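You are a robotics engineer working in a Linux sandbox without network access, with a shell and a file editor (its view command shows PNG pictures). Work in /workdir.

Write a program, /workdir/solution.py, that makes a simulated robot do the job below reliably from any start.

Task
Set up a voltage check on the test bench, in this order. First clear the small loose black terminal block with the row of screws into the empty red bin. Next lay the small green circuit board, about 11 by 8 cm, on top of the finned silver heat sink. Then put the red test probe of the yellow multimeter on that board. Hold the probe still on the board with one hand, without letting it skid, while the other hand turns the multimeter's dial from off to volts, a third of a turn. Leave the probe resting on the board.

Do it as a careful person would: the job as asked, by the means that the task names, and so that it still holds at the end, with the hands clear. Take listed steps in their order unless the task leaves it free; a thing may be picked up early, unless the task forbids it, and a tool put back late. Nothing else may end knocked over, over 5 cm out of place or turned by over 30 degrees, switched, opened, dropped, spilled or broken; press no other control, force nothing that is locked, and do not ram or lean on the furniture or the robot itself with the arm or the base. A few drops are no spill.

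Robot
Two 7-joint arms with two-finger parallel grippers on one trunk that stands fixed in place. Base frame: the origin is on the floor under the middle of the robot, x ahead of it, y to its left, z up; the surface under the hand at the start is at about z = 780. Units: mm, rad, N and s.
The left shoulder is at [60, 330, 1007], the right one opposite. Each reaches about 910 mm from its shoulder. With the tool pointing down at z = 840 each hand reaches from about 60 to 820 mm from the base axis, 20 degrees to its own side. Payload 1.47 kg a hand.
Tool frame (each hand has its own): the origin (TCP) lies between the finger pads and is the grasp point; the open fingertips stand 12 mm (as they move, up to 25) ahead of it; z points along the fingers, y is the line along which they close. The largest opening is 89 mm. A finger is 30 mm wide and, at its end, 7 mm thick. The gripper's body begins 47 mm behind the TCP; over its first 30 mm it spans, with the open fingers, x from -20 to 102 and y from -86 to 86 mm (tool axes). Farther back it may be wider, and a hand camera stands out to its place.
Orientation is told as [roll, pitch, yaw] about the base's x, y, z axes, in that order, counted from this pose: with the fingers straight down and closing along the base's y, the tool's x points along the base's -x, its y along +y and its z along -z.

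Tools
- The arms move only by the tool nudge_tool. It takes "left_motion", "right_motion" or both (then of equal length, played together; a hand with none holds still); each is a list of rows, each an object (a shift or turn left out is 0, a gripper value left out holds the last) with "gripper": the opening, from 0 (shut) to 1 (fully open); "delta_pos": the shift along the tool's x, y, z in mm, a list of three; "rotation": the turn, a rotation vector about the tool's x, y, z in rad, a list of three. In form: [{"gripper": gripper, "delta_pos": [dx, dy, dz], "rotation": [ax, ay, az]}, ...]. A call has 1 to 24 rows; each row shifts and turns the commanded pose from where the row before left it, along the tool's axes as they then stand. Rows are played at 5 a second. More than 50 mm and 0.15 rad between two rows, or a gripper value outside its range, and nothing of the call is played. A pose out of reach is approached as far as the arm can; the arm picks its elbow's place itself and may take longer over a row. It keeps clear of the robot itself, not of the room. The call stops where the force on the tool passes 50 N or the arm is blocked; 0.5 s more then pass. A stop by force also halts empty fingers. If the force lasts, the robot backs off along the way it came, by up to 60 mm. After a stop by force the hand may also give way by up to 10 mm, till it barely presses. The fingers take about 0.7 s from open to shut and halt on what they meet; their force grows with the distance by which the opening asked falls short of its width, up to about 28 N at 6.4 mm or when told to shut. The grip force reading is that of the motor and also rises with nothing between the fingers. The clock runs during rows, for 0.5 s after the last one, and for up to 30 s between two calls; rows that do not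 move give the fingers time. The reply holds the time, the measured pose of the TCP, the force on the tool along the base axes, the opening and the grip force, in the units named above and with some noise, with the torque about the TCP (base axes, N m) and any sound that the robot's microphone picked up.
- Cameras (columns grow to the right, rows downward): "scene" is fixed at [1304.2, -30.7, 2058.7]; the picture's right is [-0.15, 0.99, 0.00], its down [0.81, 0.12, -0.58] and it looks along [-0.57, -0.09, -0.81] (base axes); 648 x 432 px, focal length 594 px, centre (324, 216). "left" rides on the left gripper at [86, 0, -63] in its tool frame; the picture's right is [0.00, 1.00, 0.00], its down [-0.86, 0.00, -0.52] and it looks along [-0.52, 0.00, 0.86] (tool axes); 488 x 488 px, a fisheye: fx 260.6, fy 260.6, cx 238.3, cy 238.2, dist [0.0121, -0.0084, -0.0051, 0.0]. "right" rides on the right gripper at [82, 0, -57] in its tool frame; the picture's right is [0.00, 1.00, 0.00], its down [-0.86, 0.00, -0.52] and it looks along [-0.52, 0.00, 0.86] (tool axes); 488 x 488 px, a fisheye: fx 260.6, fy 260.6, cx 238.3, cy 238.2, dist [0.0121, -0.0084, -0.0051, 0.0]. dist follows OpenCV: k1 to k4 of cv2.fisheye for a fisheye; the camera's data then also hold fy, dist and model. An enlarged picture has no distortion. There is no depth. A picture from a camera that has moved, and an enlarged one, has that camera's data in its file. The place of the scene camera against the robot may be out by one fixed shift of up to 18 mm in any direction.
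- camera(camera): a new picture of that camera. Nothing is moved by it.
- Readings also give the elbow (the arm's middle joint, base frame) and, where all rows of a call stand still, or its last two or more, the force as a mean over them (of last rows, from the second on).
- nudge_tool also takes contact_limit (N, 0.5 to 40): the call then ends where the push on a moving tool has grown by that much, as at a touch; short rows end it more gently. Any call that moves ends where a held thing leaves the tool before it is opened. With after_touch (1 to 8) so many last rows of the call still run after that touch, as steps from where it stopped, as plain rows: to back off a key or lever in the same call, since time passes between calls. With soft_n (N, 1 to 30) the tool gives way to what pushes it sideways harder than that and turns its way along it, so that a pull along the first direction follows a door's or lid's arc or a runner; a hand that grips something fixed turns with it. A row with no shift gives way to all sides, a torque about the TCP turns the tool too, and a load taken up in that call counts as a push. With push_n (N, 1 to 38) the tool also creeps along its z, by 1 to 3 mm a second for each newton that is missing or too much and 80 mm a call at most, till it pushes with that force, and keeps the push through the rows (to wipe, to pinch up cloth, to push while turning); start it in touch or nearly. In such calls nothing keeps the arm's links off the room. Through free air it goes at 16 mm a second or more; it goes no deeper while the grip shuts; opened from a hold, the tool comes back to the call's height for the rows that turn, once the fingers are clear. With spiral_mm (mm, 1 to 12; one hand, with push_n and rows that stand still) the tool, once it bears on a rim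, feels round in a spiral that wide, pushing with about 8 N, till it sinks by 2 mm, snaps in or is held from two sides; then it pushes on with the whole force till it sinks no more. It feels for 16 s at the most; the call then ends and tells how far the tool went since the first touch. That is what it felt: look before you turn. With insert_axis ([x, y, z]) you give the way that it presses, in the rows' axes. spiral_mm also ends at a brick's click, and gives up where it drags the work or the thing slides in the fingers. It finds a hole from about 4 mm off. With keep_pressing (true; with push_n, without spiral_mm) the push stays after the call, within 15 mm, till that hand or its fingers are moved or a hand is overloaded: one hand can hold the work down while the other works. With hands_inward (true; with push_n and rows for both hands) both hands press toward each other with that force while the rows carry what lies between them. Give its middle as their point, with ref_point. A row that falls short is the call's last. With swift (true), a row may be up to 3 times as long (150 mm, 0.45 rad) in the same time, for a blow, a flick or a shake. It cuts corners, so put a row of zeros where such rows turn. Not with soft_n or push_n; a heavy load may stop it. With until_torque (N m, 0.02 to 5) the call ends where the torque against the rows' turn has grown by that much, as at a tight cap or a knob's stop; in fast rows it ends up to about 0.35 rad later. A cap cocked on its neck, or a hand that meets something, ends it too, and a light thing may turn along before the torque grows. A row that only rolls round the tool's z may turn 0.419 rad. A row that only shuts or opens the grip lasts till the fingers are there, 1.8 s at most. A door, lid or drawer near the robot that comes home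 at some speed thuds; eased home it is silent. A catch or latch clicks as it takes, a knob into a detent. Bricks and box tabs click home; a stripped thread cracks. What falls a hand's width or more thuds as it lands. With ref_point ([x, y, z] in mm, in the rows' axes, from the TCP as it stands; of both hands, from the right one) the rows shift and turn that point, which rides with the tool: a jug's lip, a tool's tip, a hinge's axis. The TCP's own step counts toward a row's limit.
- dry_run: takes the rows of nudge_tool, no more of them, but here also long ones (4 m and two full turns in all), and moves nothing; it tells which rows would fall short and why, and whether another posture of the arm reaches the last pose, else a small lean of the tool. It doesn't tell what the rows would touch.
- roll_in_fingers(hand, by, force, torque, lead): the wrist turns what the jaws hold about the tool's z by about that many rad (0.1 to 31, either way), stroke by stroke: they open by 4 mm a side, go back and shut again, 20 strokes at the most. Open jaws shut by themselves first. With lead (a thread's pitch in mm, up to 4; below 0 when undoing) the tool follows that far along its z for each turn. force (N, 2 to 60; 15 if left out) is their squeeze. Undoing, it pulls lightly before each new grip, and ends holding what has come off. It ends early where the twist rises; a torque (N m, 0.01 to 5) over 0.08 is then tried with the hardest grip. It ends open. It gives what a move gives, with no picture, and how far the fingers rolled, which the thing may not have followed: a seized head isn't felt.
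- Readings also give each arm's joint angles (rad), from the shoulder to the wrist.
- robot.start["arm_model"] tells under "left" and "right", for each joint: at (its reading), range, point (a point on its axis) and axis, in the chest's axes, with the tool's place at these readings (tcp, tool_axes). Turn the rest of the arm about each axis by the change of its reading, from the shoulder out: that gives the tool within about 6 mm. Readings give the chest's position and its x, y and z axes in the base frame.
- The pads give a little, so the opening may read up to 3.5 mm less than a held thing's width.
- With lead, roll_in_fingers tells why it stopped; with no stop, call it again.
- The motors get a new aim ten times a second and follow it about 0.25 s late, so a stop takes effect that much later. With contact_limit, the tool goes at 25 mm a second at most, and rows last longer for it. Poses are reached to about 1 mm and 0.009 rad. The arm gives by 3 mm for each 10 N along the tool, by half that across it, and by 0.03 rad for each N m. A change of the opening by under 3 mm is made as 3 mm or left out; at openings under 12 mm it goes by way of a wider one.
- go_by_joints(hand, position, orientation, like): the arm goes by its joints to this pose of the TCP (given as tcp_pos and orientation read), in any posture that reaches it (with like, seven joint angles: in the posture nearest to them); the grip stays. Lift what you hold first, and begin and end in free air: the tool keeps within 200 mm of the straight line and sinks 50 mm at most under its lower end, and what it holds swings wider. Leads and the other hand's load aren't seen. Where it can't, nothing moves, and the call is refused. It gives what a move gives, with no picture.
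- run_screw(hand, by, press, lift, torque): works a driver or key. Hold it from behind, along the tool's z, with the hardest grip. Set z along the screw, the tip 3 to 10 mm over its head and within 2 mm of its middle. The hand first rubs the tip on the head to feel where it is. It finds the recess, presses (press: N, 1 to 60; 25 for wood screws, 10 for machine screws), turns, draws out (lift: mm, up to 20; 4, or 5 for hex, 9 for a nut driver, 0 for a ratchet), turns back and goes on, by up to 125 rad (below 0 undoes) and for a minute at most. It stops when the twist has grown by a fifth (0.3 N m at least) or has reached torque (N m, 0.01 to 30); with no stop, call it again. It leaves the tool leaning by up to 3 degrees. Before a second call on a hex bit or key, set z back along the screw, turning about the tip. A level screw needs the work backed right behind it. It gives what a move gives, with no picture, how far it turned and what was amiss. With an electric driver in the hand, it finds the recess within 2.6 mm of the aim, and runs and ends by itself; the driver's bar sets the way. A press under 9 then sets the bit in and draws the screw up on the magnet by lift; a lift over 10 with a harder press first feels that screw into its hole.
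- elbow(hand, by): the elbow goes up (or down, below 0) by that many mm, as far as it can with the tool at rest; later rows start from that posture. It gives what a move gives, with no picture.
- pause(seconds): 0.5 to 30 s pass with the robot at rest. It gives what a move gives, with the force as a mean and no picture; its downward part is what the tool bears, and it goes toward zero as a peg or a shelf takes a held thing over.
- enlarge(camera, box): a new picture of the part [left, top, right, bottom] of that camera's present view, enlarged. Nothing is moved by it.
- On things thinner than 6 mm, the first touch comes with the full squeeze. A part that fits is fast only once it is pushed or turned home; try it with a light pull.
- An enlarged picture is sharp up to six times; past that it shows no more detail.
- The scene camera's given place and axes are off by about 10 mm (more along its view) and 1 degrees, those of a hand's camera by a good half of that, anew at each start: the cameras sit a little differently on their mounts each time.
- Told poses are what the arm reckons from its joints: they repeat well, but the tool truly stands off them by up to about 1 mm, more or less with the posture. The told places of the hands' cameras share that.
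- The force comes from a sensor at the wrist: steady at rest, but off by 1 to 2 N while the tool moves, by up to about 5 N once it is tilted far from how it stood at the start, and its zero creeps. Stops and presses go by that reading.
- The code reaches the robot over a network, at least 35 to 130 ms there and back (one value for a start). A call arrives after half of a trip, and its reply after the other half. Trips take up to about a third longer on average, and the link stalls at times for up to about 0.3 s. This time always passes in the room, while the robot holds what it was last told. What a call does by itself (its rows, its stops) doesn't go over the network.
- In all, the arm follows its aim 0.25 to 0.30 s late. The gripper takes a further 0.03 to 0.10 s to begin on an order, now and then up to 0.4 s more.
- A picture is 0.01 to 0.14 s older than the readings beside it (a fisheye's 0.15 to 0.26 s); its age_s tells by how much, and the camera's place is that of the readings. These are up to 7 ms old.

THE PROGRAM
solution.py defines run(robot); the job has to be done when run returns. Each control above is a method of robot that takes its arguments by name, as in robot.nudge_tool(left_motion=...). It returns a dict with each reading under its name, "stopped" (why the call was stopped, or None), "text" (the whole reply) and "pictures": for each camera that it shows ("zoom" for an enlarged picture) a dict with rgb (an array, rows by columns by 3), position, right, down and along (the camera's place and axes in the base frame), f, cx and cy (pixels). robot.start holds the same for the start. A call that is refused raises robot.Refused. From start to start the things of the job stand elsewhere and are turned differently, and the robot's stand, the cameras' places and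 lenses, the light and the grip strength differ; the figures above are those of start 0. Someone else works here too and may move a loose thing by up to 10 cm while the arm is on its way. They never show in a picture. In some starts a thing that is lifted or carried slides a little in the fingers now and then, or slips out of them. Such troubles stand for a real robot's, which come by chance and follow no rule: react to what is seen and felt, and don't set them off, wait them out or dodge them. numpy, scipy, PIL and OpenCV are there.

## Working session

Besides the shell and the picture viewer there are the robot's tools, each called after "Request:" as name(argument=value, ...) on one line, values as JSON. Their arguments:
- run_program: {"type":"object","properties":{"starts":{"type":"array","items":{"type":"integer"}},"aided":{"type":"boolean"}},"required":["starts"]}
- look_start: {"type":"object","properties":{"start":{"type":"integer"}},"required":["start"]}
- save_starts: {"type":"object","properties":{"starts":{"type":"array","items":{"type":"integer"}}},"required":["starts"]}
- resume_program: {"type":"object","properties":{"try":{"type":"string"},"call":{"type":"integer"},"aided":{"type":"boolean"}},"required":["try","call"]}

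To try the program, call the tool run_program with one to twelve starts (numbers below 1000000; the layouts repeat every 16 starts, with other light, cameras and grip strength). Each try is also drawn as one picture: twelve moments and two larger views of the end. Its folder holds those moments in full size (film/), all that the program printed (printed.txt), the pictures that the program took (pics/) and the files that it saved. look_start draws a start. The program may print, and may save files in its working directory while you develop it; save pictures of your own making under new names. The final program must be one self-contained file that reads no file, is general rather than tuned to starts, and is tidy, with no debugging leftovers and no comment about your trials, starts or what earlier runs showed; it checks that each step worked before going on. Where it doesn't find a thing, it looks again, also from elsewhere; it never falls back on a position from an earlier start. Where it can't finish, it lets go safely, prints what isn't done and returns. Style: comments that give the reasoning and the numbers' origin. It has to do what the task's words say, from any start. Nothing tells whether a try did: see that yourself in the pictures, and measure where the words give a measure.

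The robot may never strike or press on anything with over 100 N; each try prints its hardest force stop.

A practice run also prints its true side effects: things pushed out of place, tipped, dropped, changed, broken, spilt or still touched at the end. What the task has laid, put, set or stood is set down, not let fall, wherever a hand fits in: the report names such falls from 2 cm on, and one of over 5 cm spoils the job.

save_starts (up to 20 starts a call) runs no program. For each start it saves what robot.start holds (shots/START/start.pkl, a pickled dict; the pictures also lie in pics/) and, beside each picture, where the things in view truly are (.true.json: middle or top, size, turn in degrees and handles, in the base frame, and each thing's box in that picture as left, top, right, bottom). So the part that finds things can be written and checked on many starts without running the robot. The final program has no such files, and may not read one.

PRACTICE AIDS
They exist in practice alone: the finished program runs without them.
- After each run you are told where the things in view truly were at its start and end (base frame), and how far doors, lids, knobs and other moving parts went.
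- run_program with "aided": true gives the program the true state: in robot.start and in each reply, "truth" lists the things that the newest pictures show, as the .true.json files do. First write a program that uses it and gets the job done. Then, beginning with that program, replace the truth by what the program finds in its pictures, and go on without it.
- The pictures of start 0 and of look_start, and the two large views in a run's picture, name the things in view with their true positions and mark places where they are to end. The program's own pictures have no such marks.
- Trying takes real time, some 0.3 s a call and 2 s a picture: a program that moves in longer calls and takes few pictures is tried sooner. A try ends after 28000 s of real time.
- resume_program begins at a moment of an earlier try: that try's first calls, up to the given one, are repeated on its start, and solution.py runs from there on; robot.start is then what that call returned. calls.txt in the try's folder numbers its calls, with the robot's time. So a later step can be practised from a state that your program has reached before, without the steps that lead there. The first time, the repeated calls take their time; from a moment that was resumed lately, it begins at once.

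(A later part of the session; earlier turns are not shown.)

```bash
cd /workdir; cat src/d_things.py src/e_clutter.py
```

```text
# ----------------------------------------------------------------------------- finding things

GREEN, RED, YELLOW, BLUE, PALE, DARK, LIGHT = range(7)


def colour_maps(rgb):
    """How much each pixel is of each colour class, 0 to 1. Hues are ratios and lightness is
    counted against the bench's own green, so exposure and colour cast hardly matter."""
    r, g, b = cv2.split(cv2.GaussianBlur(rgb.astype(np.float32), (0, 0), 0.8))
    top = np.maximum(np.maximum(r, g), b)
    over_red, over_blue = (g - r) / (top + 20), (g - b) / (top + 20)
    bench = (over_red > 0.2) & (over_blue > 0.1)
    light = top / (np.median(g[bench]) if bench.sum() > 500 else 120)
    green = ramp(over_red, 0.10, 0.26) * ramp(over_blue, 0.0, 0.08)
    red = ramp(over_red, -0.18, -0.42) * ramp(over_blue, 0.25, 0.15)
    return [green, red,
            ramp(over_blue, 0.14, 0.30) * ramp(over_red, 0.12, -0.04) * ramp(over_red, -0.55, -0.40),
            ramp(over_blue, -0.10, -0.28),
            ramp(np.maximum(np.abs(over_red), np.abs(over_blue)), 0.24, 0.09) * ramp(light, 0.55, 0.95),
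            ramp(light, 0.95, 0.6) * (1 - green) * (1 - red),
            ramp(np.log2(light + 0.01), -1.2, 1.0)]


@dataclass(frozen=True)
class Cue:
    """Points of a thing (x along it, z up from its foot) that show a colour, and points next
    to them that don't. Where the side walls have that colour too, `walls` gives each point's
    outward direction: seen from that side, the outline runs along the foot instead of the top.
    `strict` weighs the colour against the thing where it shows outside."""
    colour: int
    inside: np.ndarray
    outside: np.ndarray
    weight: float = 1.0
    walls: np.ndarray = None
    strict: float = 1.0


def rim(x, y, z, length, width, gap, count):
    """Points along a rectangle's sides, `gap` outside of them, with their outward directions."""
    along = np.linspace(-0.42, 0.42, count)
    across = np.linspace(-0.3, 0.3, max(1, round(count * width / length)) + 1)
    points = np.array([(t * length, side * (width / 2 + gap), 0, side) for side in (-1, 1) for t in along]
                      + [(side * (length / 2 + gap), t * width, side, 0) for side in (-1, 1) for t in across])
    return np.c_[points[:, :2] + (x, y), np.full(len(points), z)], points[:, 2:]


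def patch(colour, x, y, z, length, width, gap, weight=1.0, count=6, solid=False, strict=1.0):
    """A rectangle of one colour on a different ground; `solid` if its sides share the colour."""
    inside, outward = rim(x, y, z, length, width, -min(gap, 0.3 * width), count)
    return Cue(colour, inside, rim(x, y, z, length, width, gap, count)[0], weight, outward if solid else None, strict)


def stripe(colour, start, end, z, beside, weight):
    """A thin line of one colour along a thing's axis, with none of it `beside` mm to each side."""
    inside = np.array([(x, 0, z) for x in np.linspace(start, end, 4)] * 2)
    return Cue(colour, inside, inside + np.repeat([(0, beside, 0), (0, -beside, 0)], 4, axis=0), weight)


def swapped(cue):
    """The same outline where the colour is that of the ground."""
    return replace(cue, inside=cue.outside, outside=cue.inside)


# The looks of the things; all sizes are measured from the hand cameras' pictures.

def block_cues(gap):
    """Three brass plates in a black body."""
    plates = [patch(YELLOW, x, 0, 16.5, 15, 25, gap + 1, 0.5, 3) for x in (-22, 0, 22)]
    return plates + [patch(DARK, 0, 0, 23.5, 68, 27, gap, 1.5, solid=True)]


def fallen_block_cues(gap):
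    """On its side or its face, the block is just a black bar."""
    return [patch(DARK, 0, 0, 24, 68, 24, gap, solid=True, strict=1.5)]


def board_cues(gap):
    """The board is green on green, so it is known by its parts: cans, relays and a white box."""
    cans = [patch(PALE, x, y, 20, 8, 8, gap, 0.5, 2) for x, y in ((-38, 21.5), (-19, -21), (19.5, 21.5), (39.5, 21.5))]
    relays = [patch(PALE, x, y, 15, 16, 7.5, gap, 1, 3) for x, y in ((-19, 0.5), (-19, 21), (0.5, -20.5))]
    return cans + relays + [patch(BLUE, 0, 21, 15, 15, 7, gap, 1.5, 3), patch(YELLOW, 38.5, 0.5, 15, 14, 7, gap, 1.5, 3),
                            patch(PALE, 37, -25, 20, 29, 17, gap, 1.5, 4)]


def sink_cues(gap):
    return [patch(PALE, 0, 0, 36, 110, 70, gap, 2, 8), swapped(patch(GREEN, 0, 0, 36, 110, 70, gap, 1, 8))]


def bin_cues(gap):
    """A red box whose front wall is cut down to 42 mm."""
    cue = patch(RED, 0, 0, 75, 240, 160, gap, 1, 12, solid=True)
    for points in (cue.inside, cue.outside):
        points[cue.walls[:, 0] > 0, 2] = 42
    return [cue]


def probe_cues(gap):
    """Both edges have to show, or one edge of any wide red thing would pass for half a probe.
    Its x points to the metal tip, which is neither green nor red; the lead leaves the other end."""
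    shoulders = np.array([(end, side, 0) for end in (-1, 1) for side in (-1, 1)])
    behind = np.array([(x, y, 6) for x in (-47, -51) for y in np.linspace(-5, 5, 5)])
    return [patch(RED, 0, 0, 7, 86, 13.5, gap, 1, 10, strict=2),
            Cue(RED, shoulders * (43 - gap, 4.5, 0) + (0, 0, 7), shoulders * (43 + gap, 4.5, 0) + (0, 0, 7), 0.25),
            Cue(RED, behind, behind * (-1, 1, 1), 0.12),
            *(swapped(stripe(colour, 50, 66, 7, 5, 0.05)) for colour in (GREEN, RED))]


def meter_cues(gap):
    return [swapped(patch(YELLOW, 0, 0, 42, 159, 77, min(gap, 3), 2, 10)), patch(LIGHT, 52, 0, 42, 32, 63, gap),
            swapped(patch(LIGHT, DIAL_OFFSET, 0, 55, 36, 36, gap + 4, 0.5))]


@dataclass(frozen=True)
class Kind:
    """A kind of thing: its box, its looks, the least match that counts as found (about midway
    between true and false likenesses), and after how many degrees it looks the same.
    Seen with other looks, it is still the same kind."""
    name: str
    size: tuple
    cues: object = field(default=None, compare=False)
    least: float = field(default=0.0, compare=False)
    period: int = 360
    nose: float = 0.0  # what sticks out beyond the box, along its x
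    tips: tuple = (0, 0)  # whether the hand has to follow its pitch, and its roll, when it leans
    leeway: float = 1.5  # how much wider than its box the jaws may find it

    @property
    def box(self):
        length, width, height = self.size
        return np.array([-length / 2, -width / 2, 0]), np.array([length / 2 + self.nose, width / 2, height])


DIAL_OFFSET = -15.0  # the dial's axis along the meter, whose x points to its display
BLOCK = Kind("terminal block", (70, 27, 24), block_cues, 0.3, 180, leeway=4.5)  # 30 wide, or 24 on its side
FALLEN_BLOCK = replace(BLOCK, cues=fallen_block_cues, least=0.42)
BIN = Kind("red bin", (240, 160, 75), bin_cues, 0.45)
BOARD = Kind("circuit board", (110, 75, 20), board_cues, 0.33, tips=(1, 1))
SINK = Kind("heat sink", (110, 70, 36), sink_cues, 0.5, 180)
PROBE = Kind("red probe", (86, 13.5, 13.5), probe_cues, 0.4, nose=27, tips=(1, 0))
METER = Kind("multimeter", (180, 94, 42), meter_cues, 0.35)


@dataclass(frozen=True)
class Thing:
    """A thing as it lies: the middle of its foot, the heading of its x, its tilt, how well it matched
    its looks, what share of them the pictures showed, and points of its lead, if it has one."""
    kind: Kind
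    foot: np.ndarray
    heading: float
    pitch: float = 0.0
    roll: float = 0.0
    match: float = 0.0
    seen: float = 0.0
    lead: np.ndarray = None

    @cached_property
    def axes(self):
        return rotation(self.heading, self.pitch, self.roll)

    @property
    def top(self):
        return round(self.foot[2] + np.max(self.kind.box * self.axes[2], 0).sum(), 2)

    @property
    def likeness(self):
        """The match of the part that was seen."""
        return self.match / max(self.seen, 0.01)

    def laid(self, level):
        """The same thing lying level at that height."""
        return replace(self, foot=np.array([*self.foot[:2], level]), pitch=0.0, roll=0.0)

    def world(self, points):
        return self.foot + np.asarray(points, float) @ self.axes.T

    def local(self, points):
        return (points - self.foot) @ self.axes

    def covers(self, points, margin):
        """Which points lie over or under it, with its outline grown by `margin`."""
        low, high = self.kind.box
        flat = ((points - self.foot) @ rotation(self.heading))[..., :2]
        return ((flat > low[:2] - margin) & (flat < high[:2] + margin)).all(-1)


class Template:
    """A kind's cues as one weighted list of points. Edges are tested at several `gaps` (mm)
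    at once, which makes the match peak at the true pose instead of being flat around it."""

    def __init__(self, kind, gaps):
        cues = [cue for gap in gaps for cue in kind.cues(gap)]
        counts = [len(cue.inside) for cue in cues]
        self.points = np.array([np.vstack([getattr(cue, side) for cue in cues]) for side in ("inside", "outside")])
        self.walls = np.vstack([np.zeros((len(cue.inside), 2)) if cue.walls is None else cue.walls for cue in cues])
        self.colour = np.repeat([cue.colour for cue in cues], counts)
        self.strict = np.repeat([cue.strict for cue in cues], counts)
        self.weight = np.repeat([cue.weight / len(cue.inside) for cue in cues], counts) / sum(cue.weight for cue in cues)

    def rate(self, thing, views):
        """`thing` with its match: 1 for a perfect likeness, 0 for none or where no view shows it."""
        found, seen = 0, 0
        for view in views:
            eye = thing.local(view.pose()[0])
            points = self.points.copy()
            points[:, ((eye[:2] - points[0, :, :2]) * self.walls).sum(1) > 0, 2] = 0
            values = view.sample(view.colours, thing.world(points))
            shown = values[:, np.arange(len(self.colour)), self.colour]
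            trust = values[..., -1].min(0) * (300 / np.linalg.norm(eye)) ** 3  # near views are sharper
            found, seen = found + trust * (shown[0] - self.strict * shown[1]), seen + trust
        weight = self.weight / np.maximum(seen, 0.1)
        return replace(thing, match=float(weight @ found), seen=float(weight @ seen))


def refine(thing, views, reach=6, fallen=False):
    """The best match within about `reach` mm of `thing`, first on wide edges and then on narrow ones.
    Height and tilt are fitted only for a `fallen` thing; that takes views from several sides."""
    def posed(guess):
        return Thing(thing.kind, guess[:3], *guess[3:], lead=thing.lead)

    guess = np.array([*thing.foot, thing.heading, thing.pitch, thing.roll])
    turn = 120 / thing.kind.size[0]  # degrees that move its ends by 1 mm
    steps = np.array([1, 1, fallen, turn, *np.multiply(thing.kind.tips, 2 * turn * fallen)])
    for widest in (reach, 3):
        template = Template(thing.kind, np.linspace(0.2, 1, 4) * widest)
        guess = climb(lambda g: template.rate(posed(g), views).match, guess, steps * widest / 2)
    return Template(thing.kind, [3]).rate(posed(guess), views)


def best_first(things):
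    return sorted(things, key=lambda thing: -thing.match)


def search(kind, views, grid, level):
    """The best few places in `grid` for a thing of this kind that stands at height `level`.

    The views are laid flat at the thing's height and its template is slid over them. That
    smears a tall thing by about a fifth of its height, so its edges start that wide.
    """
    smear = max(4, kind.size[2] / 5)
    template = Template(kind, [smear])
    plane = grid.at(level + np.average(template.points[0, :, 2], weights=template.weight))
    found, seen = 0, 0
    for view in views:
        values = view.sample(view.colours, plane)
        trust = values[..., -1:] * (300 / np.linalg.norm(plane - view.pose()[0], axis=-1, keepdims=True)) ** 3
        found, seen = found + trust * values, seen + trust
    colours = cv2.GaussianBlur((found / np.maximum(seen, 0.1)).astype(np.float32), (0, 0), smear / grid.step / 2)
    half = int(np.linalg.norm(template.points[..., :2], axis=-1).max() / grid.step) + 2
    headings = np.arange(0, kind.period, min(10, np.degrees(2 * smear / grid.step / half)))
    scores = np.zeros((len(headings), *grid.shape), np.float32)
    for score, heading in zip(scores, headings):
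        cells = (Thing(kind, np.zeros(3), heading).world(template.points)[..., :2] / grid.step).round().astype(int) + half
        for colour in set(template.colour):
            kernel, own = np.zeros((2 * half + 1,) * 2, np.float32), template.colour == colour
            for side, weight in enumerate((template.weight, -template.weight * template.strict)):
                np.add.at(kernel, tuple(cells[side, own].T), weight[own])
            score += cv2.filter2D(np.ascontiguousarray(colours[..., colour]), -1, kernel, borderType=cv2.BORDER_CONSTANT)
    best, things = scores.max(0), []
    for _ in range(3):
        cell = np.unravel_index(best.argmax(), best.shape)
        foot, heading = np.array([*grid.place(cell), level]), headings[scores[:, cell[0], cell[1]].argmax()]
        ends = [refine(Thing(kind, foot, heading + turn), views, 1.5 * smear) for turn in range(0, kind.period, 180)]
        things.append(best_first(ends)[0])
        best[np.linalg.norm(grid.xy - foot[:2], axis=-1) < 0.4 * kind.size[0]] = -9
    return best_first(things)


def search_fallen(kind, views, grid):
    """The best match for a thing that may lie on others or lean against them. Its middle can
    be as high as the board on the sink (56 mm), and it leans by up to some 35 degrees."""
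    rough = best_first(thing for rise in range(0, 57, 14) for thing in search(kind, views, grid, BENCH + rise))[:5]
    tilts = {tuple(np.multiply(kind.tips, tilt)) for tilt in product((-20, 0, 20), repeat=2)}
    template = Template(kind, [3, 6])
    guesses = [template.rate(replace(thing, pitch=pitch, roll=roll), views) for thing in rough for pitch, roll in tilts]
    return best_first(refine(guess, views, 8, fallen=True) for guess in best_first(guesses)[:6])[0]


def bare_share(probe, view):
    """The share of the probe's length at which green ground shows instead, with no red as wide as its body
    to either side. Unlike a match, this isn't upset by a close view or by things in front of it."""
    colours = view.sample(view.colours, probe.world(Grid((-40, -16), (41, 17), 2).at(9)))
    ground = colours[..., GREEN] * colours[..., -1] * (colours[..., LIGHT] > 0.1)  # black things mirror a dark green
    body = ndimage.minimum_filter1d(colours[..., RED], 5).max(1)
    return np.mean(ground[:, 6:11].mean(1) * (1 - body))


def lead_near(probe, view, red_bin):
    """Points of the red lead, 1.5 mm apart, within 80 mm of the probe's middle."""
    points = Grid(probe.foot[:2] - 80, probe.foot[:2] + 80, 1.5).at(probe.foot[2] + 5)
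    red = view.colours[..., RED] * view.clear * view.beside(red_bin) * view.beside(probe, 2)
    return points[view.sample(red, points) > 0.5]


# ----------------------------------------------------------------------------- what is in the way

AREA = Grid((270, -840), (990, 510), 3)  # all that the hands can reach, and a hand's width more
BIN_WALL, BIN_FLOOR = 6.0, 4.0


class Clutter:
    """What else stands on the bench, found by carving a lattice of points: where a picture
    shows bare bench, the whole ray to it is empty. A point that was never cleared is solid
    once enough pictures showed something there that no known thing accounts for."""
    LAYER, LAYERS = 6, 25  # up to 150 mm, which the hands stay above when they travel

    def __init__(self, views):
        green = np.max([view.sample(view.colours[..., GREEN] * view.clear, AREA.at(BENCH)) for view in views], 0)
        self.front_edge = AREA.xy[np.argmax(green.mean(1) > 0.3), 0, 0]
        points = np.vstack([AREA.at(BENCH + (k + 0.5) * self.LAYER).reshape(-1, 3) for k in range(self.LAYERS)])
        self.points = points[points[:, 0] > self.front_edge]
        self.sightings = np.zeros(len(self.points), np.int8)

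    def carve(self, view, things):
        # One pixel of margin, and near rays only, so that small camera errors don't eat thin things.
        bare, red = (cv2.erode(view.colours[..., colour] * view.clear, np.ones((3, 3))) for colour in (GREEN, RED))
        strange = np.prod([view.beside(thing) for thing in things] + [view.clear, 1 - view.colours[..., GREEN]], axis=0)
        eye = view.pose()[0]
        near = np.flatnonzero(np.linalg.norm(self.points - eye.astype(np.float32), axis=1) < 560)
        points = self.points[near]
        bare, red, strange = view.sample(np.dstack([bare, red, strange]), points).T > 0.8
        # A ray that passes the bench's front edge shows the floor, which is nothing strange.
        landing = eye[0] + (points[:, 0] - eye[0]) * (eye[2] - BENCH) / np.maximum(eye[2] - points[:, 2], 1)
        self.sightings[near] += strange & (landing > self.front_edge + 10)
        empty = near[bare | (red & (points[:, 2] > BENCH + BIN.size[2]))]  # no red thing tops the bin
        self.points, self.sightings = np.delete(self.points, empty, 0), np.delete(self.sightings, empty)

    def relief(self, things):
        """The heights of all that is solid, with these known things put in as their boxes."""
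        # The higher a point, the likelier it is that rays to unrelated things cross there.
        points = self.points[self.sightings > np.digitize(self.points[:, 2] - BENCH, [12, 70])]
        solid = np.zeros((*AREA.shape, self.LAYERS), bool)
        solid[(*AREA.cell(points).round().astype(int).T, ((points[:, 2] - BENCH) / self.LAYER).astype(int))] = True
        # Such crossings are specks that hang in the air; real things are large or stand on the bench.
        lumps, _ = ndimage.label(solid)
        real = np.bincount(lumps.ravel()) > 800
        real[lumps[..., 0]] = True
        heights = ((solid & real[lumps]) * np.arange(1, self.LAYERS + 1)).max(-1) * np.float32(self.LAYER)
        # What is low and under 12 mm wide is a lead: it gives way, so it counts as one layer only.
        leads = (heights <= 30) & (ndimage.grey_opening(heights, 4) < heights)
        heights[leads] = np.maximum(ndimage.grey_opening(heights, 4), self.LAYER)[leads]
        for thing in things:
            inside = thing.covers(AREA.at(0), 0)
            if thing.kind is BIN:
                inside &= ~thing.covers(AREA.at(0), -BIN_WALL)
            heights[inside] = np.maximum(heights[inside], thing.top - BENCH)
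        return Relief(heights.astype(np.float32))


class Relief:
    """A height map, grown by several margins, that tells how crowded a place is. Since it has
    no overhangs, whatever fits at a place can also go straight up from there."""
    PRICES = {0: 8.0, 3: 3.0, 6: 1.5, 12: 0.7, 21: 0.2}  # margin: cost of cutting well into it

    def __init__(self, heights):
        layers = []
        for margin in self.PRICES:
            size = 2 * round(margin / AREA.step) + 1
            grown = cv2.dilate(heights, cv2.getStructuringElement(cv2.MORPH_ELLIPSE, (size, size)))
            layers.append(BENCH + grown + margin / 2 * (grown > Clutter.LAYER))  # leads give way and need no headroom
        self.grown = np.dstack(layers)

    def depths(self, points):
        """Per margin, how far the deepest of the points lies under the map."""
        cells = np.clip(AREA.cell(points).round().astype(int), 0, np.subtract(AREA.shape, 1))
        return (self.grown[cells[:, 0], cells[:, 1]] - points[:, 2:]).max(0)

    def crowding(self, points):
        """A cut of 15 mm may be the map's own error; beyond that, a collision gets ever surer."""
        depths = self.depths(points)
        return float(ramp(depths, 0, 15) @ list(self.PRICES.values()) + max(0, depths[0] - 15) / 4)
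```

```bash
cd /workdir; cat src/f_arm.py src/g_plan.py
```

```text
# ----------------------------------------------------------------------------- moving an arm

STILL = {"delta_pos": [0, 0, 0]}  # a row that doesn't move
FINGERS_DOWN = np.diag([-1.0, 1.0, -1.0])  # the tool's axes at zero roll, pitch and yaw


class Setback(Exception):
    """A step went wrong; it may be tried again."""


@dataclass(frozen=True)
class Pose:
    """A pose of the TCP. `lean` tips the fingers toward the side of the camera, which raises
    the camera and draws the wrist back the other way; `roll` tips the closing line."""
    place: np.ndarray
    yaw: float
    lean: float = 0.0
    roll: float = 0.0

    @cached_property
    def axes(self):
        return rotation(self.yaw, self.lean, self.roll) @ FINGERS_DOWN

    def moved(self, shift):
        return replace(self, place=self.place + shift)

    def at_height(self, z):
        return self.moved((z - self.place[2]) * UP)

    def hand(self, opening):
        return self.place + hand_surface(opening) @ self.axes.T


class Arm:
    """One arm with its hand and camera. Each move starts from the measured pose, so errors don't add up."""

    def __init__(self, robot, hand):
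        self.robot, self.hand, self.reply = robot, hand, robot.start
        self.side = 1 if hand == "left" else -1
        self.price = 1.0 if hand == "left" else 0.0  # the right hand is on the side of the bin and the sink
        self.shoulder = np.array([60.0, 330.0 * self.side, 1007.0])
        self.home = Pose(np.array([460.0, 350.0 if hand == "left" else -480.0, 1060.0]), 60 * self.side)
        self.mount, self.calibrated = np.zeros(6), False
        self.last_view = None
        self.grip = None  # how it holds its load, while it has one

    def read(self, name):
        return np.array(self.reply[f"{self.hand}_{name}"], float)

    @property
    def pose(self):
        return Pose(self.read("tcp_pos"), *np.degrees(self.read("orientation"))[::-1])

    @property
    def opening(self):
        return float(self.read("opening"))

    def bearing(self, pose):
        x, y, _ = pose.place - self.shoulder
        return np.degrees(np.arctan2(y, x))

    def twist(self, pose):
        """The yaw counted outward from the arm's own plane. The last joint allows 5 to 355
        with the elbow up, and some 30 less as the elbow swings out."""
        return self.side * (pose.yaw - self.bearing(pose)) % 360

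    def yaw_change(self, start, goal):
        """The turn between two poses, the way round that the last joint allows."""
        return self.side * (self.twist(goal) - self.twist(start)) + self.bearing(goal) - self.bearing(start)

    def strain(self, pose):
        """The cost of coming near the arm's limits, endless beyond them. By the arm model the
        wrist lies 247 mm behind the TCP and 76 mm off its axis, and gets 649 mm from the shoulder."""
        way = pose.place - 247 * pose.axes[:, 2] - self.shoulder
        along = way @ pose.axes[:, 2]
        stretch = np.hypot(np.sqrt(way @ way - along ** 2) - 76, along)
        off_middle = abs(self.twist(pose) - 175)
        if stretch > 640 or off_middle > 150:
            return np.inf
        return 1.5 * ramp(stretch, 605, 640) + 0.5 * ramp(off_middle, 125, 150)

    def overlooking(self, place, twist):
        """A high pose within reach from which the camera looks down on `place`."""
        pose = Pose(np.array([place[0], place[1], 1010.0]), 0, 15)
        pose = replace(pose, yaw=self.bearing(pose) + self.side * np.clip(twist, 50, 280))
        while self.strain(pose) > 1 and np.linalg.norm(pose.place - self.shoulder) > 500:
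            pose = pose.moved(-10 * direction(self.bearing(pose)))
        return pose

    def shape(self, pose, opening):
        """Points on the hand and its load."""
        return np.vstack([pose.hand(opening)] + ([outline(self.grip.load(pose))] if self.grip else []))

    def between(self, start, goal, step, swing=8):
        """Poses on the straight way to `goal`, at most `step` mm and `swing` degrees apart."""
        shift = goal.place - start.place
        turn = np.array([self.yaw_change(start, goal), goal.lean - start.lean, goal.roll - start.roll])
        count = max(1, int(np.ceil(max(np.linalg.norm(shift) / step, np.linalg.norm(turn) / swing))))
        return [Pose(start.place + t * shift, *(t * turn + (start.yaw, start.lean, start.roll)))
                for t in np.arange(1, count + 1) / count]

    def rows(self, goals, step, swing=8):
        rows, last = [], self.pose
        for goal in goals:
            for pose in self.between(last, goal, step, swing):
                rows.append({"delta_pos": ((pose.place - last.place) @ last.axes).tolist(),
                             "rotation": Rotation.from_matrix(last.axes.T @ pose.axes).as_rotvec().tolist()})
                last = pose
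        return rows

    def play(self, rows, **options):
        """Plays rows in calls of 24; tells why it stopped, if it did."""
        for first in range(0, len(rows), 24):
            self.reply = self.robot.nudge_tool(**{f"{self.hand}_motion": rows[first:first + 24]}, **options)
            if "left the tool" in (self.reply["stopped"] or ""):
                raise Setback(f"something slipped from the {self.hand} hand")
            if self.reply["stopped"]:
                return self.reply["stopped"]
        return None

    def can_reach(self, *goals):
        reply = self.robot.dry_run(**{f"{self.hand}_motion": self.rows(goals, 250, 60)[:24]})
        return "fall short" not in reply["text"]

    def go(self, *goals, opening=None, step=45):
        """Moves through free air; a last still row lets the lagging arm settle."""
        rows = self.rows(goals, step) + [STILL]
        if opening is not None:
            rows[0]["gripper"] = opening / FULL_OPENING
        stopped = self.play(rows)
        if not stopped and np.linalg.norm(self.pose.place - goals[-1].place) > 2.5:
            stopped = self.play(self.rows(goals[-1:], step) + [STILL])
        if stopped or np.linalg.norm(self.pose.place - goals[-1].place) > 8:
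            raise Setback(f"the {self.hand} arm didn't get where it should ({stopped or 'out of reach'})")

    def feel(self, goal, step, force=4):
        """Moves slowly till that force is met, and tells whether it was. 4 N are twice the moving sensor's error."""
        return bool(self.play(self.rows([goal], step), contact_limit=force))

    def set_fingers(self, opening):
        self.play([{"gripper": opening / FULL_OPENING}, STILL, STILL])

    def unfold(self):
        """Takes the arm home with its elbow up, where all joints are far from their ends."""
        try:
            self.reply = self.robot.go_by_joints(hand=self.hand, position=self.home.place.tolist(),
                                                 orientation=[0, 0, np.radians(self.home.yaw)],
                                                 like=[0, -0.2, 0, 1.9, 0, 1.5, -2.1])
        except self.robot.Refused:
            self.go(self.home)

    def park(self):
        """Up and home. The elbow drifts outward as the arm works; from there a long reach
        would run the shoulder's first joint to its end, so it is put back."""
        if np.linalg.norm(self.pose.place - self.home.place) > 10:
            self.go(self.pose.at_height(max(self.pose.place[2], 1000)), self.home)
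            if abs(self.read("joint angles")[2]) > 0.5:
                self.unfold()

    def view(self, picture):
        pose = self.pose
        return View(picture, self.mount, pose.place, pose.axes, self.opening, self.grip and self.grip.load(pose))

    def look(self):
        self.last_view = self.view(self.robot.camera(camera=self.hand)["pictures"][self.hand])
        return self.last_view

    def look_closely(self, point):
        """An enlarged picture of 100 px around a point of the last one; it is sharp up to six times."""
        view = self.last_view
        column, row = np.clip(view.project(point), 50, min(view.rgb.shape[:2]) - 50).astype(int).tolist()
        box = [column - 50, row - 50, column + 50, row + 50]
        return self.view(self.robot.enlarge(camera=self.hand, box=box)["pictures"]["zoom"])


# ----------------------------------------------------------------------------- choosing grips and places

PAD = 30.0  # a finger's width


@dataclass(frozen=True)
class Grip:
    """A way to hold a kind of thing: the hand's yaw against its heading, the hand's lean, how
    far from its middle the pads sit, and the room that the open jaws leave it. With a `skew`
    the hand comes down askew, to fit a tight place, and the jaws swing the thing into line.
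    With `slack` it follows a leaning thing's roll only part way, to keep the wrist in reach.
    It is `raised` where the fingers can't get all the way down."""
    kind: Kind
    turn: float
    lean: float = 0.0
    shift: float = 0.0
    spare: float = 22.0
    skew: float = 0.0
    slack: float = 0.0
    raised: float = 0.0

    @property
    def width(self):
        return self.kind.size[0 if self.turn % 180 == 90 else 1]

    @property
    def span(self):
        """How much of the opening the thing takes up before the jaws shut."""
        skew = np.radians(abs(self.skew))
        return self.width / np.cos(skew) + PAD * np.tan(skew)

    @property
    def opening(self):
        return min(FULL_OPENING, round(self.span + self.spare))

    @property
    def release(self):
        """The opening that lets the thing go; by then it lies in line."""
        return replace(self, skew=0).opening

    @property
    def price(self):
        """Upright, square, central grips with room to spare hold best."""
        return (abs(self.lean) / 25 + abs(self.skew) / 15 + self.slack / 10 + abs(self.shift) / 35
                + (22 - self.opening + self.span) / 15)

    @property
    def sole(self):
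        """The fingers' height above the thing's foot; less on a thin thing, to get past its widest part."""
        return min(4, self.kind.size[2] / 4)

    @property
    def sag(self):
        """How much lower the thing may come to hang and still be held. It can slide to the pads' ends,
        and it tips the more, the less it is balanced on them; the probe's lead pulls it right down."""
        reach = np.abs(np.dot(self.kind.box, direction(self.turn)) - self.shift).max()
        tip = 90 if self.kind is PROBE else min(90, 10 + abs(self.lean) + 2 * abs(self.shift))
        return self.kind.size[2] - self.sole + min(65, reach * np.sin(np.radians(tip)))

    @property
    def pads(self):
        """The point between the pads, in the thing's frame."""
        return self.shift * direction(self.turn) + self.kind.size[2] / 2 * UP

    @cached_property
    def contact(self):
        """Where the pads' touch begins and ends at half the thing's height, counted from the
        TCP the way that the fingers lean. Leaning pads reach down with one corner only."""
        lean, depth = np.radians(abs(self.lean)), self.kind.size[2] / 2 - self.sole
        first = tip_ahead(self.width) * np.sin(lean) - PAD / 2 * np.cos(lean) - depth * np.tan(lean)
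        return first, first + min(PAD / np.cos(lean), 2 * depth / max(np.sin(2 * lean), 1e-9))

    @property
    def overlap(self):
        """How much of the pads' touch lies on the thing."""
        touch = np.ptp(self.contact)
        return min(touch, touch / 2 + self.kind.size[1 if self.turn % 180 == 90 else 0] / 2 - abs(self.shift))

    @cached_property
    def offset(self):
        """The TCP in the thing's frame."""
        lean = np.radians(abs(self.lean))
        height = self.sole + self.raised + tip_ahead(self.width) * np.cos(lean) + PAD / 2 * np.sin(lean)
        return (self.shift + np.sign(self.lean) * np.mean(self.contact)) * direction(self.turn) + height * UP

    @cached_property
    def axes(self):
        """The hand's turn against the thing."""
        return rotation(self.turn, self.lean)

    def pose(self, thing):
        """The hand's pose while it holds `thing`."""
        return Pose(thing.world(self.offset), *angles(thing.axes @ self.axes))

    def load(self, pose):
        """Where the thing is while the hand holds it at `pose`."""
        axes = pose.axes @ FINGERS_DOWN @ self.axes.T
        return Thing(self.kind, pose.place - axes @ self.offset, *angles(axes))

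    def taking(self, thing):
        """The hand's pose to take `thing`, which will swing about the pads by the skew."""
        axes = thing.axes @ rotation(self.skew, 0, -np.clip(thing.roll, -self.slack, self.slack))
        return self.pose(Thing(self.kind, thing.world(self.pads) - axes @ self.pads, *angles(axes)))

    def tangle(self, thing):
        """The cost of getting the thing's lead between the jaws, or less so under a finger.
        A pinched lead springs out and flicks the thing along, and one that passes between
        the fingers winds round them. Beyond the thing's ends it has room."""
        if thing.lead is None:
            return 0.0
        pads = replace(thing, foot=thing.world(self.pads))
        harm = np.where(np.abs(thing.local(thing.lead)[:, 0]) < self.kind.size[0] / 2 + 2, 0.25, 0.02)
        costs = []
        for skew in {0, self.skew}:
            along, across, _ = np.abs(replace(pads, heading=thing.heading + skew).local(thing.lead)).T
            costs.append(harm @ (ramp(along, PAD / 2 + 6, PAD / 2 - 2) * ramp(across, self.opening / 2 + 12, self.width / 2 + 5)))
        return min(8.0, max(costs))

    def holds(self, opening):
        """The pads give, so the reading may be 3.5 mm short; a little more for noise."""
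        return abs(opening - self.width) < 5

    def holds_alone(self, opening):
        """A reading over the width means that something else is pinched too. Slack adds 1 mm for each 6 degrees."""
        return self.holds(opening) and opening < self.width + self.kind.leeway + self.slack / 6


@cache
def grips(kind):
    """All grips that leave 5 mm a side and get a fair part of the pads on the thing, cheapest first."""
    choices = product((0, 90, 180, 270), (-20, -10, 0, 10, 17, 24, 30, 36), (0, -12, 12, -24, 24, -34, 34, -43, 43, -48, 48),
                      (22, 12), (0, -15, 15, -30, 30), {0, 15 * kind.tips[1]})
    every = [Grip(kind, *choice) for choice in choices]
    return sorted((grip for grip in every if grip.opening - grip.span >= 10 and grip.overlap >= min(kind.size[2] * 0.6, 20)),
                  key=lambda grip: grip.price)


def outline(thing):
    return thing.world(box_surface(*thing.kind.box, 8))


@dataclass(frozen=True)
class Plan:
    cost: float
    arm: Arm
    grip: Grip
    goal: Thing


def hand_cost(arm, pose, opening, relief):
    """The cost of having the hand at a pose, and of looking down at that place from above."""
    strain = max(arm.strain(pose), arm.strain(pose.moved(90 * UP)))
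    return strain if np.isinf(strain) else strain + relief.crowding(pose.hand(opening))


def roomiest(goals, relief):
    """The best 200 goals once the room for the thing itself is priced in.
    A goal is a pair of a price and the thing as it would lie there."""
    goals = [(price + relief.crowding(outline(goal) + 12 * UP), goal) for price, goal in goals]
    return sorted(goals, key=lambda pair: pair[0])[:200]


def rank_goals(arm, grip, start, goals, relief):
    """Plans for setting a thing down that is held with the hand at `start`, cheapest first."""
    plans = []
    for price, goal in goals:
        end = grip.pose(goal)
        cost = price + hand_cost(arm, end, grip.release, relief) + abs(arm.yaw_change(start, end)) / 250
        plans.append(Plan(cost, arm, grip, goal))
    return sorted(plans, key=lambda plan: plan.cost)


def best_picks(arms, thing, relief, failed=()):
    """Cost, arm and grip of the 40 cheapest ways to take `thing`.
    Grips cost extra near the `failed` poses, at which the hand didn't get hold."""
    picks, least = [], np.inf
    for grip, arm in product(grips(thing.kind), arms):
        if grip.price > least + 4:
            break
        pose = grip.taking(thing)
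        cost = arm.price + grip.price + grip.tangle(thing) + hand_cost(arm, pose, grip.opening, relief)
        cost += sum(2 * ramp(np.linalg.norm(old.place - pose.place), PAD, 0) for old in failed
                    if abs(wrap(old.yaw - pose.yaw, 180)) < 10)
        picks.append((cost, arm, grip))
        least = min(least, cost)
    return sorted(picks, key=lambda pick: pick[0])[:40]


def best_plans(arms, thing, goals, relief, failed):
    """The ten cheapest ways to take `thing` and set it down at one of the goals."""
    goals, plans = roomiest(goals, relief), []
    for cost, arm, grip in best_picks(arms, thing, relief, failed):
        if cost >= min((plan.cost for plan in plans), default=np.inf) + 1:
            break
        start = grip.taking(thing)
        for plan in rank_goals(arm, grip, start, goals, relief)[:2]:
            # A goal's heading also tells the way round to it; the other way would wind a lead about the fingers.
            wound = abs(arm.yaw_change(start, grip.pose(plan.goal)) - plan.goal.heading + thing.heading) > 180
            plans.append(replace(plan, cost=cost + plan.cost + 3 * (wound and thing.kind is PROBE)))
    return sorted((plan for plan in plans if np.isfinite(plan.cost)), key=lambda plan: plan.cost)[:10]


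def best_drag(arm, thing, relief, front_edge):
    """Cost, first pose and shift for drawing a thing by its top, with shut fingers, to where they have
    room beside it. It may graze what it touches now. The probe would roll, so it goes lengthwise only."""
    low, high = thing.kind.box
    core = thing.world(box_surface(low + (4, 4, 8), high - (4, 4, 0), 8))
    poses = [Pose(thing.world((x, 0, high[2])) + tip_ahead(0) * UP, thing.heading + turn)
             for x, turn in product((0, -25, 25), range(0, 360, 90))]
    start = min(poses, key=lambda pose: hand_cost(arm, pose, 0, relief))

    def cost(shift):
        end = replace(thing, foot=thing.foot + shift)
        if end.foot[0] < front_edge + 50 or any(relief.depths(core + t * shift)[0] > 0 for t in np.linspace(0.2, 1, 9)):
            return np.inf
        room = min(grip.price + hand_cost(arm, grip.pose(end), grip.opening, relief) for grip in grips(thing.kind)[:12])
        brushing = max(hand_cost(arm, start.moved(t * shift), 0, relief) for t in np.linspace(0, 1, 5))
        return room + brushing + np.linalg.norm(shift) / 50

    turns = range(0, 360, 180 if thing.kind is PROBE else 15)
    shift = min((way * direction(thing.heading + turn) for way in range(20, 121, 20) for turn in turns), key=cost)
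    return cost(shift), start, shift


def in_bin(things):
    """Places for the block on the bin's floor, the nearer its middle the better."""
    home = things[BIN]
    return [(np.hypot(x / 2, y) / 40, Thing(BLOCK, home.world((x, y, BIN_FLOOR)), home.heading + turn))
            for x, y, turn in product((-50, -25, 0, 25, 50), (-30, -15, 0, 15, 30), range(0, 360, 30))]


def on_sink(things):
    """Places for the board: centred on the sink, and better along it than across."""
    sink = things[SINK]
    return [(turn % 180 / 45, Thing(BOARD, sink.world((0, 0, SINK.size[2])), sink.heading + turn))
            for turn in range(0, 360, 90)]


def on_board(things):
    """Places for the probe, centred on the board. Its lead comes up over the bench's edge from
    the meter's side; with its rear end pointing there, the lead's pull can't roll or swing it."""
    board = things[BOARD]
    middle = board.world((0, 0, BOARD.size[2]))
    trailing = trailing_heading(things, middle)
    return [(abs(turn) / 200, Thing(PROBE, middle - PROBE.nose / 4 * direction(trailing + turn), trailing + turn))
            for turn in range(-120, 121, 15)]


def trailing_heading(things, place):
    """The heading at which the probe would trail its lead at that place. It is counted on from
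    the present one so that the rear end swings toward the side where the lead now runs."""
    probe = things[PROBE]
    ways = [place - things[METER].world((-200, -100, 0))]
    if probe.lead is not None and len(probe.lead):
        back = probe.world((-PROBE.size[0] / 2, 0, 0)) - probe.lead
        ways.insert(0, back[np.linalg.norm(back, axis=1).argmax()])
    heading = probe.heading
    for x, y, _ in ways:
        heading += wrap(np.degrees(np.arctan2(y, x)) - heading)
    return heading


def on_bench(things, kind, front_edge):
    """Places on the bare bench that the right hand reaches upright, the thing's length or more behind the edge."""
    places = [np.array([x, y, BENCH]) for x, y in product(np.arange(front_edge + kind.size[0] + kind.nose, 700, 40), range(-480, 40, 40))]
    if kind is PROBE:
        return [(abs(turn) / 200, Thing(kind, place, trailing_heading(things, place) + turn))
                for place, turn in product(places, range(-60, 61, 30))]
    return [(0.0, Thing(kind, place, heading)) for place, heading in product(places, range(0, 360, 60))]
```

```bash
cd /workdir; sed -n 1,290p src/h_job.py
```

```text
# ----------------------------------------------------------------------------- the job

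ATTEMPTS = 12  # for each step
GONE = 0.15  # the bare share that shows when the probe is 20 to 30 mm from where it should be
HOVER = 100.0  # a look from this far above a grip shows the thing whole, with 100 mm around it

# Between them, these poses (x, y, z, yaw, lean) show all that the hands reach, from all sides.
SURVEY = {"left": [(430, 150, 1040, 10, 15), (520, 40, 1020, 70, 15), (660, 130, 1020, 165, 25), (520, 280, 1020, 260, 15)],
          "right": [(420, -480, 1040, -35, 15), (430, -170, 1040, 0, 15), (560, -200, 1020, -90, 15), (700, -340, 1020, -180, 25)]}
RESTS_ON = {BLOCK: (BOARD, SINK), BOARD: (SINK,), PROBE: (BOARD, SINK), BIN: (), SINK: (), METER: ()}
DIAL = Kind("dial", (39, 39, 24))  # stands on the meter's face
OFF = 120.0  # the dial's off mark lies a third of a turn anticlockwise from V
DRAG = 6.0  # N on a thing's top; the pads grip it better than the bench does
PRESS = 4.0  # N on the held probe: many times its lead's pull, and gentle on the board


def pointer_angle(view, meter):
    """Degrees from V, anticlockwise, of the white line on the dial; None if it doesn't show.
    The line runs from 3 to 15 mm off the dial's axis. Its own slant is the surer measure."""
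    flat = Grid((-18, -18), (18, 18), 0.25)
    top = meter.world(flat.at(METER.size[2] + DIAL.size[2]) + (DIAL_OFFSET, 0, 0))
    light = cv2.GaussianBlur(view.sample(view.rgb.min(-1).astype(np.float32), top), (0, 0), 1.5)
    # Sheen on the knob is broad; the line is what an opening by 5 mm takes away.
    line = (light - ndimage.grey_opening(light, 21)) * (np.linalg.norm(flat.xy, axis=-1) < 17)
    blobs, count = ndimage.label(line > 0.5 * line.max())
    points = flat.xy[blobs == 1 + np.argmax(ndimage.sum(line, blobs, range(1, count + 2)))]
    if len(points) < 50:
        return None
    spreads, axes = np.linalg.eigh(np.cov(points.T))
    outward = axes[:, 1] @ points.mean(0)
    if not (2.2 < np.sqrt(spreads[1]) < 5 and spreads[1] > 5 * spreads[0] and abs(outward) > 4):
        return None
    x, y = axes[:, 1] * np.sign(outward)
    return float(np.degrees(np.arctan2(y, x)))


def around(place, radius=140):
    """Where to seek a thing that was at this place: someone may have moved it by 100 mm."""
    return Grid(place[:2] - radius, place[:2] + radius, 2.5)


class Job:
    """The steps of the job, and what is known of the bench as they go."""

    def __init__(self, robot):
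        self.robot = robot
        self.arms = self.left, self.right = Arm(robot, "left"), Arm(robot, "right")
        self.first_views = [arm.view(robot.start["pictures"][arm.hand]) for arm in self.arms]
        self.asides = cycle((0, 50, -50, 25, -25))
        self.things = {}
        self.clutter = None
        self.failed = []  # poses at which a hand didn't get hold
        self.dropped = set()  # kinds that left the hand without being set down
        self.at_volts = False

    # ---- looking

    def survey(self):
        """Pictures of the whole bench from both hands. Each survey stands a little aside from the last."""
        views, aside = [], next(self.asides)
        for arm in self.arms:
            self.other(arm).park()
            arm.park()
            own = []
            for x, y, z, yaw, lean in SURVEY[arm.hand]:
                arm.go(Pose(np.array([x, y + aside, z], float), yaw, lean), opening=FULL_OPENING)
                own.append(arm.look())
            if not arm.calibrated:
                arm.calibrated = calibrate(own, Grid((300, -750), (950, 480), 1.25))
            views += own
        return views

    def get_bearings(self):
        """Calibrates the cameras, finds the job's things and maps what else is in the way."""
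        for arm in self.arms:
            arm.unfold()
        views = self.survey()
        if not (self.left.calibrated and self.right.calibrated):
            raise Setback("a hand's camera doesn't show its fingers clearly")
        missing = [kind.name for kind in RESTS_ON if kind not in self.things and not self.discover(kind, views)]
        if missing:
            raise Setback("can't find the " + ", ".join(missing))
        views, self.first_views = views + self.first_views, []
        self.clutter = Clutter(views)
        for view in views:
            self.clutter.carve(view, self.things.values())

    def ground(self, kind, place):
        """The height at which a thing of this kind would come to rest at that place."""
        return max([BENCH] + [thing.top for base, thing in self.things.items()
                              if base in RESTS_ON[kind] and thing.covers(place, 0)])

    def spot(self, kind, views, grid):
        """Seeks a thing in the pictures, on the bench and on all that it may lie on; notes it if found."""
        known = [self.things[kind].foot[2]] if kind in self.things else []
        levels = {BENCH, *known, *(self.things[base].top for base in RESTS_ON[kind] if base in self.things and known)}
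        found = [thing for level in levels for thing in search(kind, views, grid, level)
                 if thing.match > kind.least and level in (self.ground(kind, thing.foot), *known)]
        if not found:
            return False
        new = best_first(found)[0]
        old = self.things.get(kind, new)
        if new.match < 0.6 and np.linalg.norm(new.foot - old.foot) < 15:  # half hidden, its ends may be mixed up
            new = replace(new, heading=old.heading + wrap(new.heading - old.heading, 180))
        self.things[kind] = new
        return True

    def spot_fallen(self, kind, views, place):
        """The same for a thing that fell at that place. It may lean, or have tumbled some way off the bin's rim."""
        found = [search_fallen(looks, views, around(place, 220)) for looks in (kind, FALLEN_BLOCK) if looks == kind]
        thing = max(found, key=lambda thing: thing.match / thing.kind.least)
        ground = self.ground(kind, thing.foot)
        leans = np.hypot(thing.pitch, thing.roll) > 8 or thing.foot[2] > ground + 8  # less may be the fit's error
        if not (leans and any(kind.tips)):
            thing = refine(thing.laid(ground), views)
        if thing.match <= thing.kind.least:
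            return False
        self.things[kind] = thing
        if thing.foot[2] == BENCH and not self.in_place(kind):
            self.dropped.discard(kind)  # it lies flat on the bench, as it did at the start
        return True

    def discover(self, kind, views):
        """Seeks a thing all over the bench. Where no likeness is good enough from afar,
        a hand looks straight down on the best ones."""
        if self.spot(kind, views, AREA):
            return True
        for guess in search(kind, views, AREA, BENCH):
            arm = self.left if guess.foot[1] > 0 else self.right
            self.other(arm).park()
            arm.go(arm.overlooking(guess.foot, 180))
            if self.spot(kind, [arm.look()], around(guess.foot)):
                return True
        return False

    def find(self, kind, arm):
        """Finds a thing anew: from where the hand is, then from higher up and from several sides,
        then all over the bench. One picture doesn't tell how a fallen thing lies."""
        self.things[kind] = replace(self.things[kind], match=0)
        last, views = self.things[kind].foot, []
        for twist in (None, arm.twist(arm.pose), 180, 90, 270):
            if twist is not None:
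                self.travel(arm, arm.overlooking(last, twist))
            views.append(arm.look())
            if kind not in self.dropped and self.spot(kind, views[-1:], around(last)):
                break
            if arm.grip and twist is not None:
                raise Setback(f"can't see the {kind.name} past the {arm.grip.kind.name}")
        else:
            if not self.spot_fallen(kind, views, last):
                if self.other(arm).grip or not self.discover(kind, self.survey()):
                    raise Setback(f"can't find the {kind.name}")
                return self.things[kind]
        self.clutter.carve(views[-1], self.lying())
        if kind is PROBE:
            self.things[kind] = replace(self.things[kind], lead=lead_near(self.things[kind], views[-1], self.things[BIN]))
        return self.things[kind]

    def confirm(self, kind, arm, hidden=0.0):
        """Whether a thing still is where it was, as far as the hand leaves it in sight and with
        that share of it `hidden` by other things. Where it shows well, its place is refined."""
        old = self.things[kind]
        new = refine(old, [arm.look()])
        same = (new.seen > 0.25 and new.likeness > (1 - hidden) * old.kind.least
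                and np.linalg.norm(new.foot - old.foot) < 8 and abs(new.heading - old.heading) < 8)
        if same and new.seen > 0.6 and new.likeness > 0.75 * old.likeness:
            self.things[kind] = new
        return same

    def lying(self, but=None):
        """The known things that aren't in a hand."""
        held = [arm.grip.kind for arm in self.arms if arm.grip]
        return [thing for kind, thing in self.things.items() if kind is not but and kind not in held]

    def relief(self, but=None):
        return self.clutter.relief(self.lying(but))

    # ---- moving

    def other(self, arm):
        return self.right if arm is self.left else self.left

    def travel(self, arm, goal, opening=None):
        """Goes straight, but rises over what is in the way. A load goes just high enough to clear that
        if it sags, so that it wouldn't fall far. The hand ends above the goal if anything is within
        6 mm there: that part has to be felt."""
        relief, start = self.relief(), arm.pose
        step, headroom = (25, arm.grip.sag) if arm.grip else (45, 35)
        last = round(arm.opening if opening is None else opening)
        goal = goal.moved(max(0, relief.depths(arm.shape(goal, last))[2]) * UP)
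        way = [start] + arm.between(start, goal, step)
        widest = max(round(arm.opening), last)
        needed = [pose.place[2] + max(0, relief.depths(arm.shape(pose, widest))[-1] + headroom) for pose in way]
        needed = ndimage.maximum_filter1d(needed, 3)  # a row early and late, as the arm cuts corners
        heights = np.minimum(np.maximum.accumulate(needed), np.maximum.accumulate(needed[::-1])[::-1])
        arm.go(*(pose.at_height(z) for pose, z in zip(way, heights)), goal, opening=opening, step=step)

    def close_on(self, arm, grip, thing):
        """Lowers the open hand around a thing, feeling for anything in the way, and shuts it. Returns the grip it got."""
        pose, normal = grip.taking(thing), thing.axes[:, 2]
        arm.go(pose.moved((arm.pose.place[2] - pose.place[2]) / normal[2] * normal))
        if arm.feel(pose, 4):
            # The tips sink as they shut. They may shut above what they met, if 6 mm of them stay on the thing.
            sinking = tip_ahead(grip.width) - tip_ahead(grip.opening)
            grip = replace(grip, raised=(arm.pose.place - pose.place) @ normal + sinking)
            if grip.sole + grip.raised > thing.kind.size[2] - 6:
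                raise Setback(f"the hand met something on its way down to the {thing.kind.name}")
            arm.go(grip.taking(thing))
        arm.set_fingers(0)
        # The opening can't tell of a lengthwise shift, which would later topple the probe off the board.
        if not grip.holds_alone(arm.opening) or (thing.kind is PROBE and bare_share(grip.load(arm.pose), arm.look()) > GONE):
            arm.set_fingers(grip.opening)
            raise Setback(f"the fingers didn't get the {thing.kind.name} as planned")
        return grip

    def take(self, arm, grip):
        """Grips a thing, after a last look from just above it."""
        kind = grip.kind
        thing = self.things[kind]
        self.failed.append(grip.taking(thing))  # till it has worked
        self.travel(arm, grip.taking(thing).moved((kind.size[2] + 25) * thing.axes[:, 2]), grip.opening)
        if not self.confirm(kind, arm, hidden=0.4) and (kind is not PROBE or bare_share(thing, arm.last_view) > GONE):
            raise Setback(f"the {kind.name} isn't seen where it was")
        arm.grip = self.close_on(arm, grip, self.things[kind])
        self.failed.pop()

    def lift(self, arm):
        """Takes the load off its ground, and draws it out sideways if something overhangs it."""
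        arm.go(arm.pose.moved(8 * UP), step=4)
        relief, start = self.relief(), arm.pose

        def cost(shift):
            end = start.moved(shift)
            brushing = max(relief.crowding(pose.hand(round(arm.opening))) for pose in arm.between(start, end, 10))
            return relief.crowding(outline(arm.grip.load(end)) + 20 * UP) + brushing + np.linalg.norm(shift) / 40

        if relief.depths(outline(arm.grip.load(start)) + 20 * UP)[1] > 0:
            shift = min([0 * UP] + [way * direction(heading) for way in range(20, 121, 20) for heading in range(0, 360, 20)], key=cost)
            if arm.feel(start.moved(shift), 5):
                raise Setback(f"the {arm.grip.kind.name} is caught")

    def set_down(self, arm, goal):
        """Lowers the load onto its place till it is felt to bear, and only then lets go. One that has
        tipped in the fingers is felt early, with one end; a firmer push brings it level again."""
        pose = arm.grip.pose(goal)
        self.travel(arm, pose.moved((arm.grip.sag + 12) * UP))
        touched = arm.feel(pose.moved(16 * UP), 4) or arm.feel(pose.moved(-8 * UP), 2)
        if arm.pose.place[2] > pose.place[2] + 10:
            touched = arm.feel(pose.moved(-8 * UP), 2, force=10)
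        if not arm.grip.holds(arm.opening):
            raise Setback(f"the {goal.kind.name} slipped out")
        if not touched or arm.pose.place[2] > pose.place[2] + 22:  # it can't slide farther than the pads are long
            raise Setback(f"the {goal.kind.name} doesn't come to rest at the height it should")
        self.dropped.discard(goal.kind)
        self.let_go(arm)

    def let_go(self, arm):
        """Opens the hand, notes where its load should now lie, and rises to look at it."""
        grip, arm.grip = arm.grip, None
        thing = grip.load(arm.pose)
        self.things[grip.kind] = thing.laid(self.ground(grip.kind, thing.foot))
        arm.set_fingers(grip.release)
        arm.go(arm.pose.moved(30 * UP), step=10)
        arm.go(arm.pose.at_height(max(arm.pose.place[2], grip.pose(self.things[grip.kind]).place[2] + HOVER)))

    def drag_clear(self, arm, kind):
        """Draws a thing out of a place where the fingers have no room for it; tells whether there was need and a way."""
        thing, relief = self.things[kind], self.relief(but=kind)
        tightness = best_picks([arm], thing, relief, self.failed)[0][0]
        if tightness < 6:  # less is within the margins of the map
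            return False
        cost, start, shift = best_drag(arm, thing, relief, self.clutter.front_edge)
        if cost > tightness - 1:
            return False
        self.travel(arm, start.moved(25 * UP), 0)
        if not arm.feel(start.moved(-8 * UP), 2) or arm.pose.place[2] > start.place[2] + 12:
            raise Setback(f"the top of the {kind.name} isn't felt where it should be")
        arm.play([STILL] * 4 + arm.rows([arm.pose.moved(shift)], 6) + [STILL], push_n=DRAG)
        self.things[kind] = replace(thing, foot=thing.foot + shift)
        arm.go(arm.pose.moved(HOVER * UP))
        return True

    def recover(self, arm):
        """After a setback: puts a load down on free bench, and gets the hand clear."""
        if arm.grip and arm.grip.holds(arm.opening):
            try:
                relief = self.relief()
                spots = [(price + np.linalg.norm(goal.foot - arm.pose.place) / 200, goal)
```

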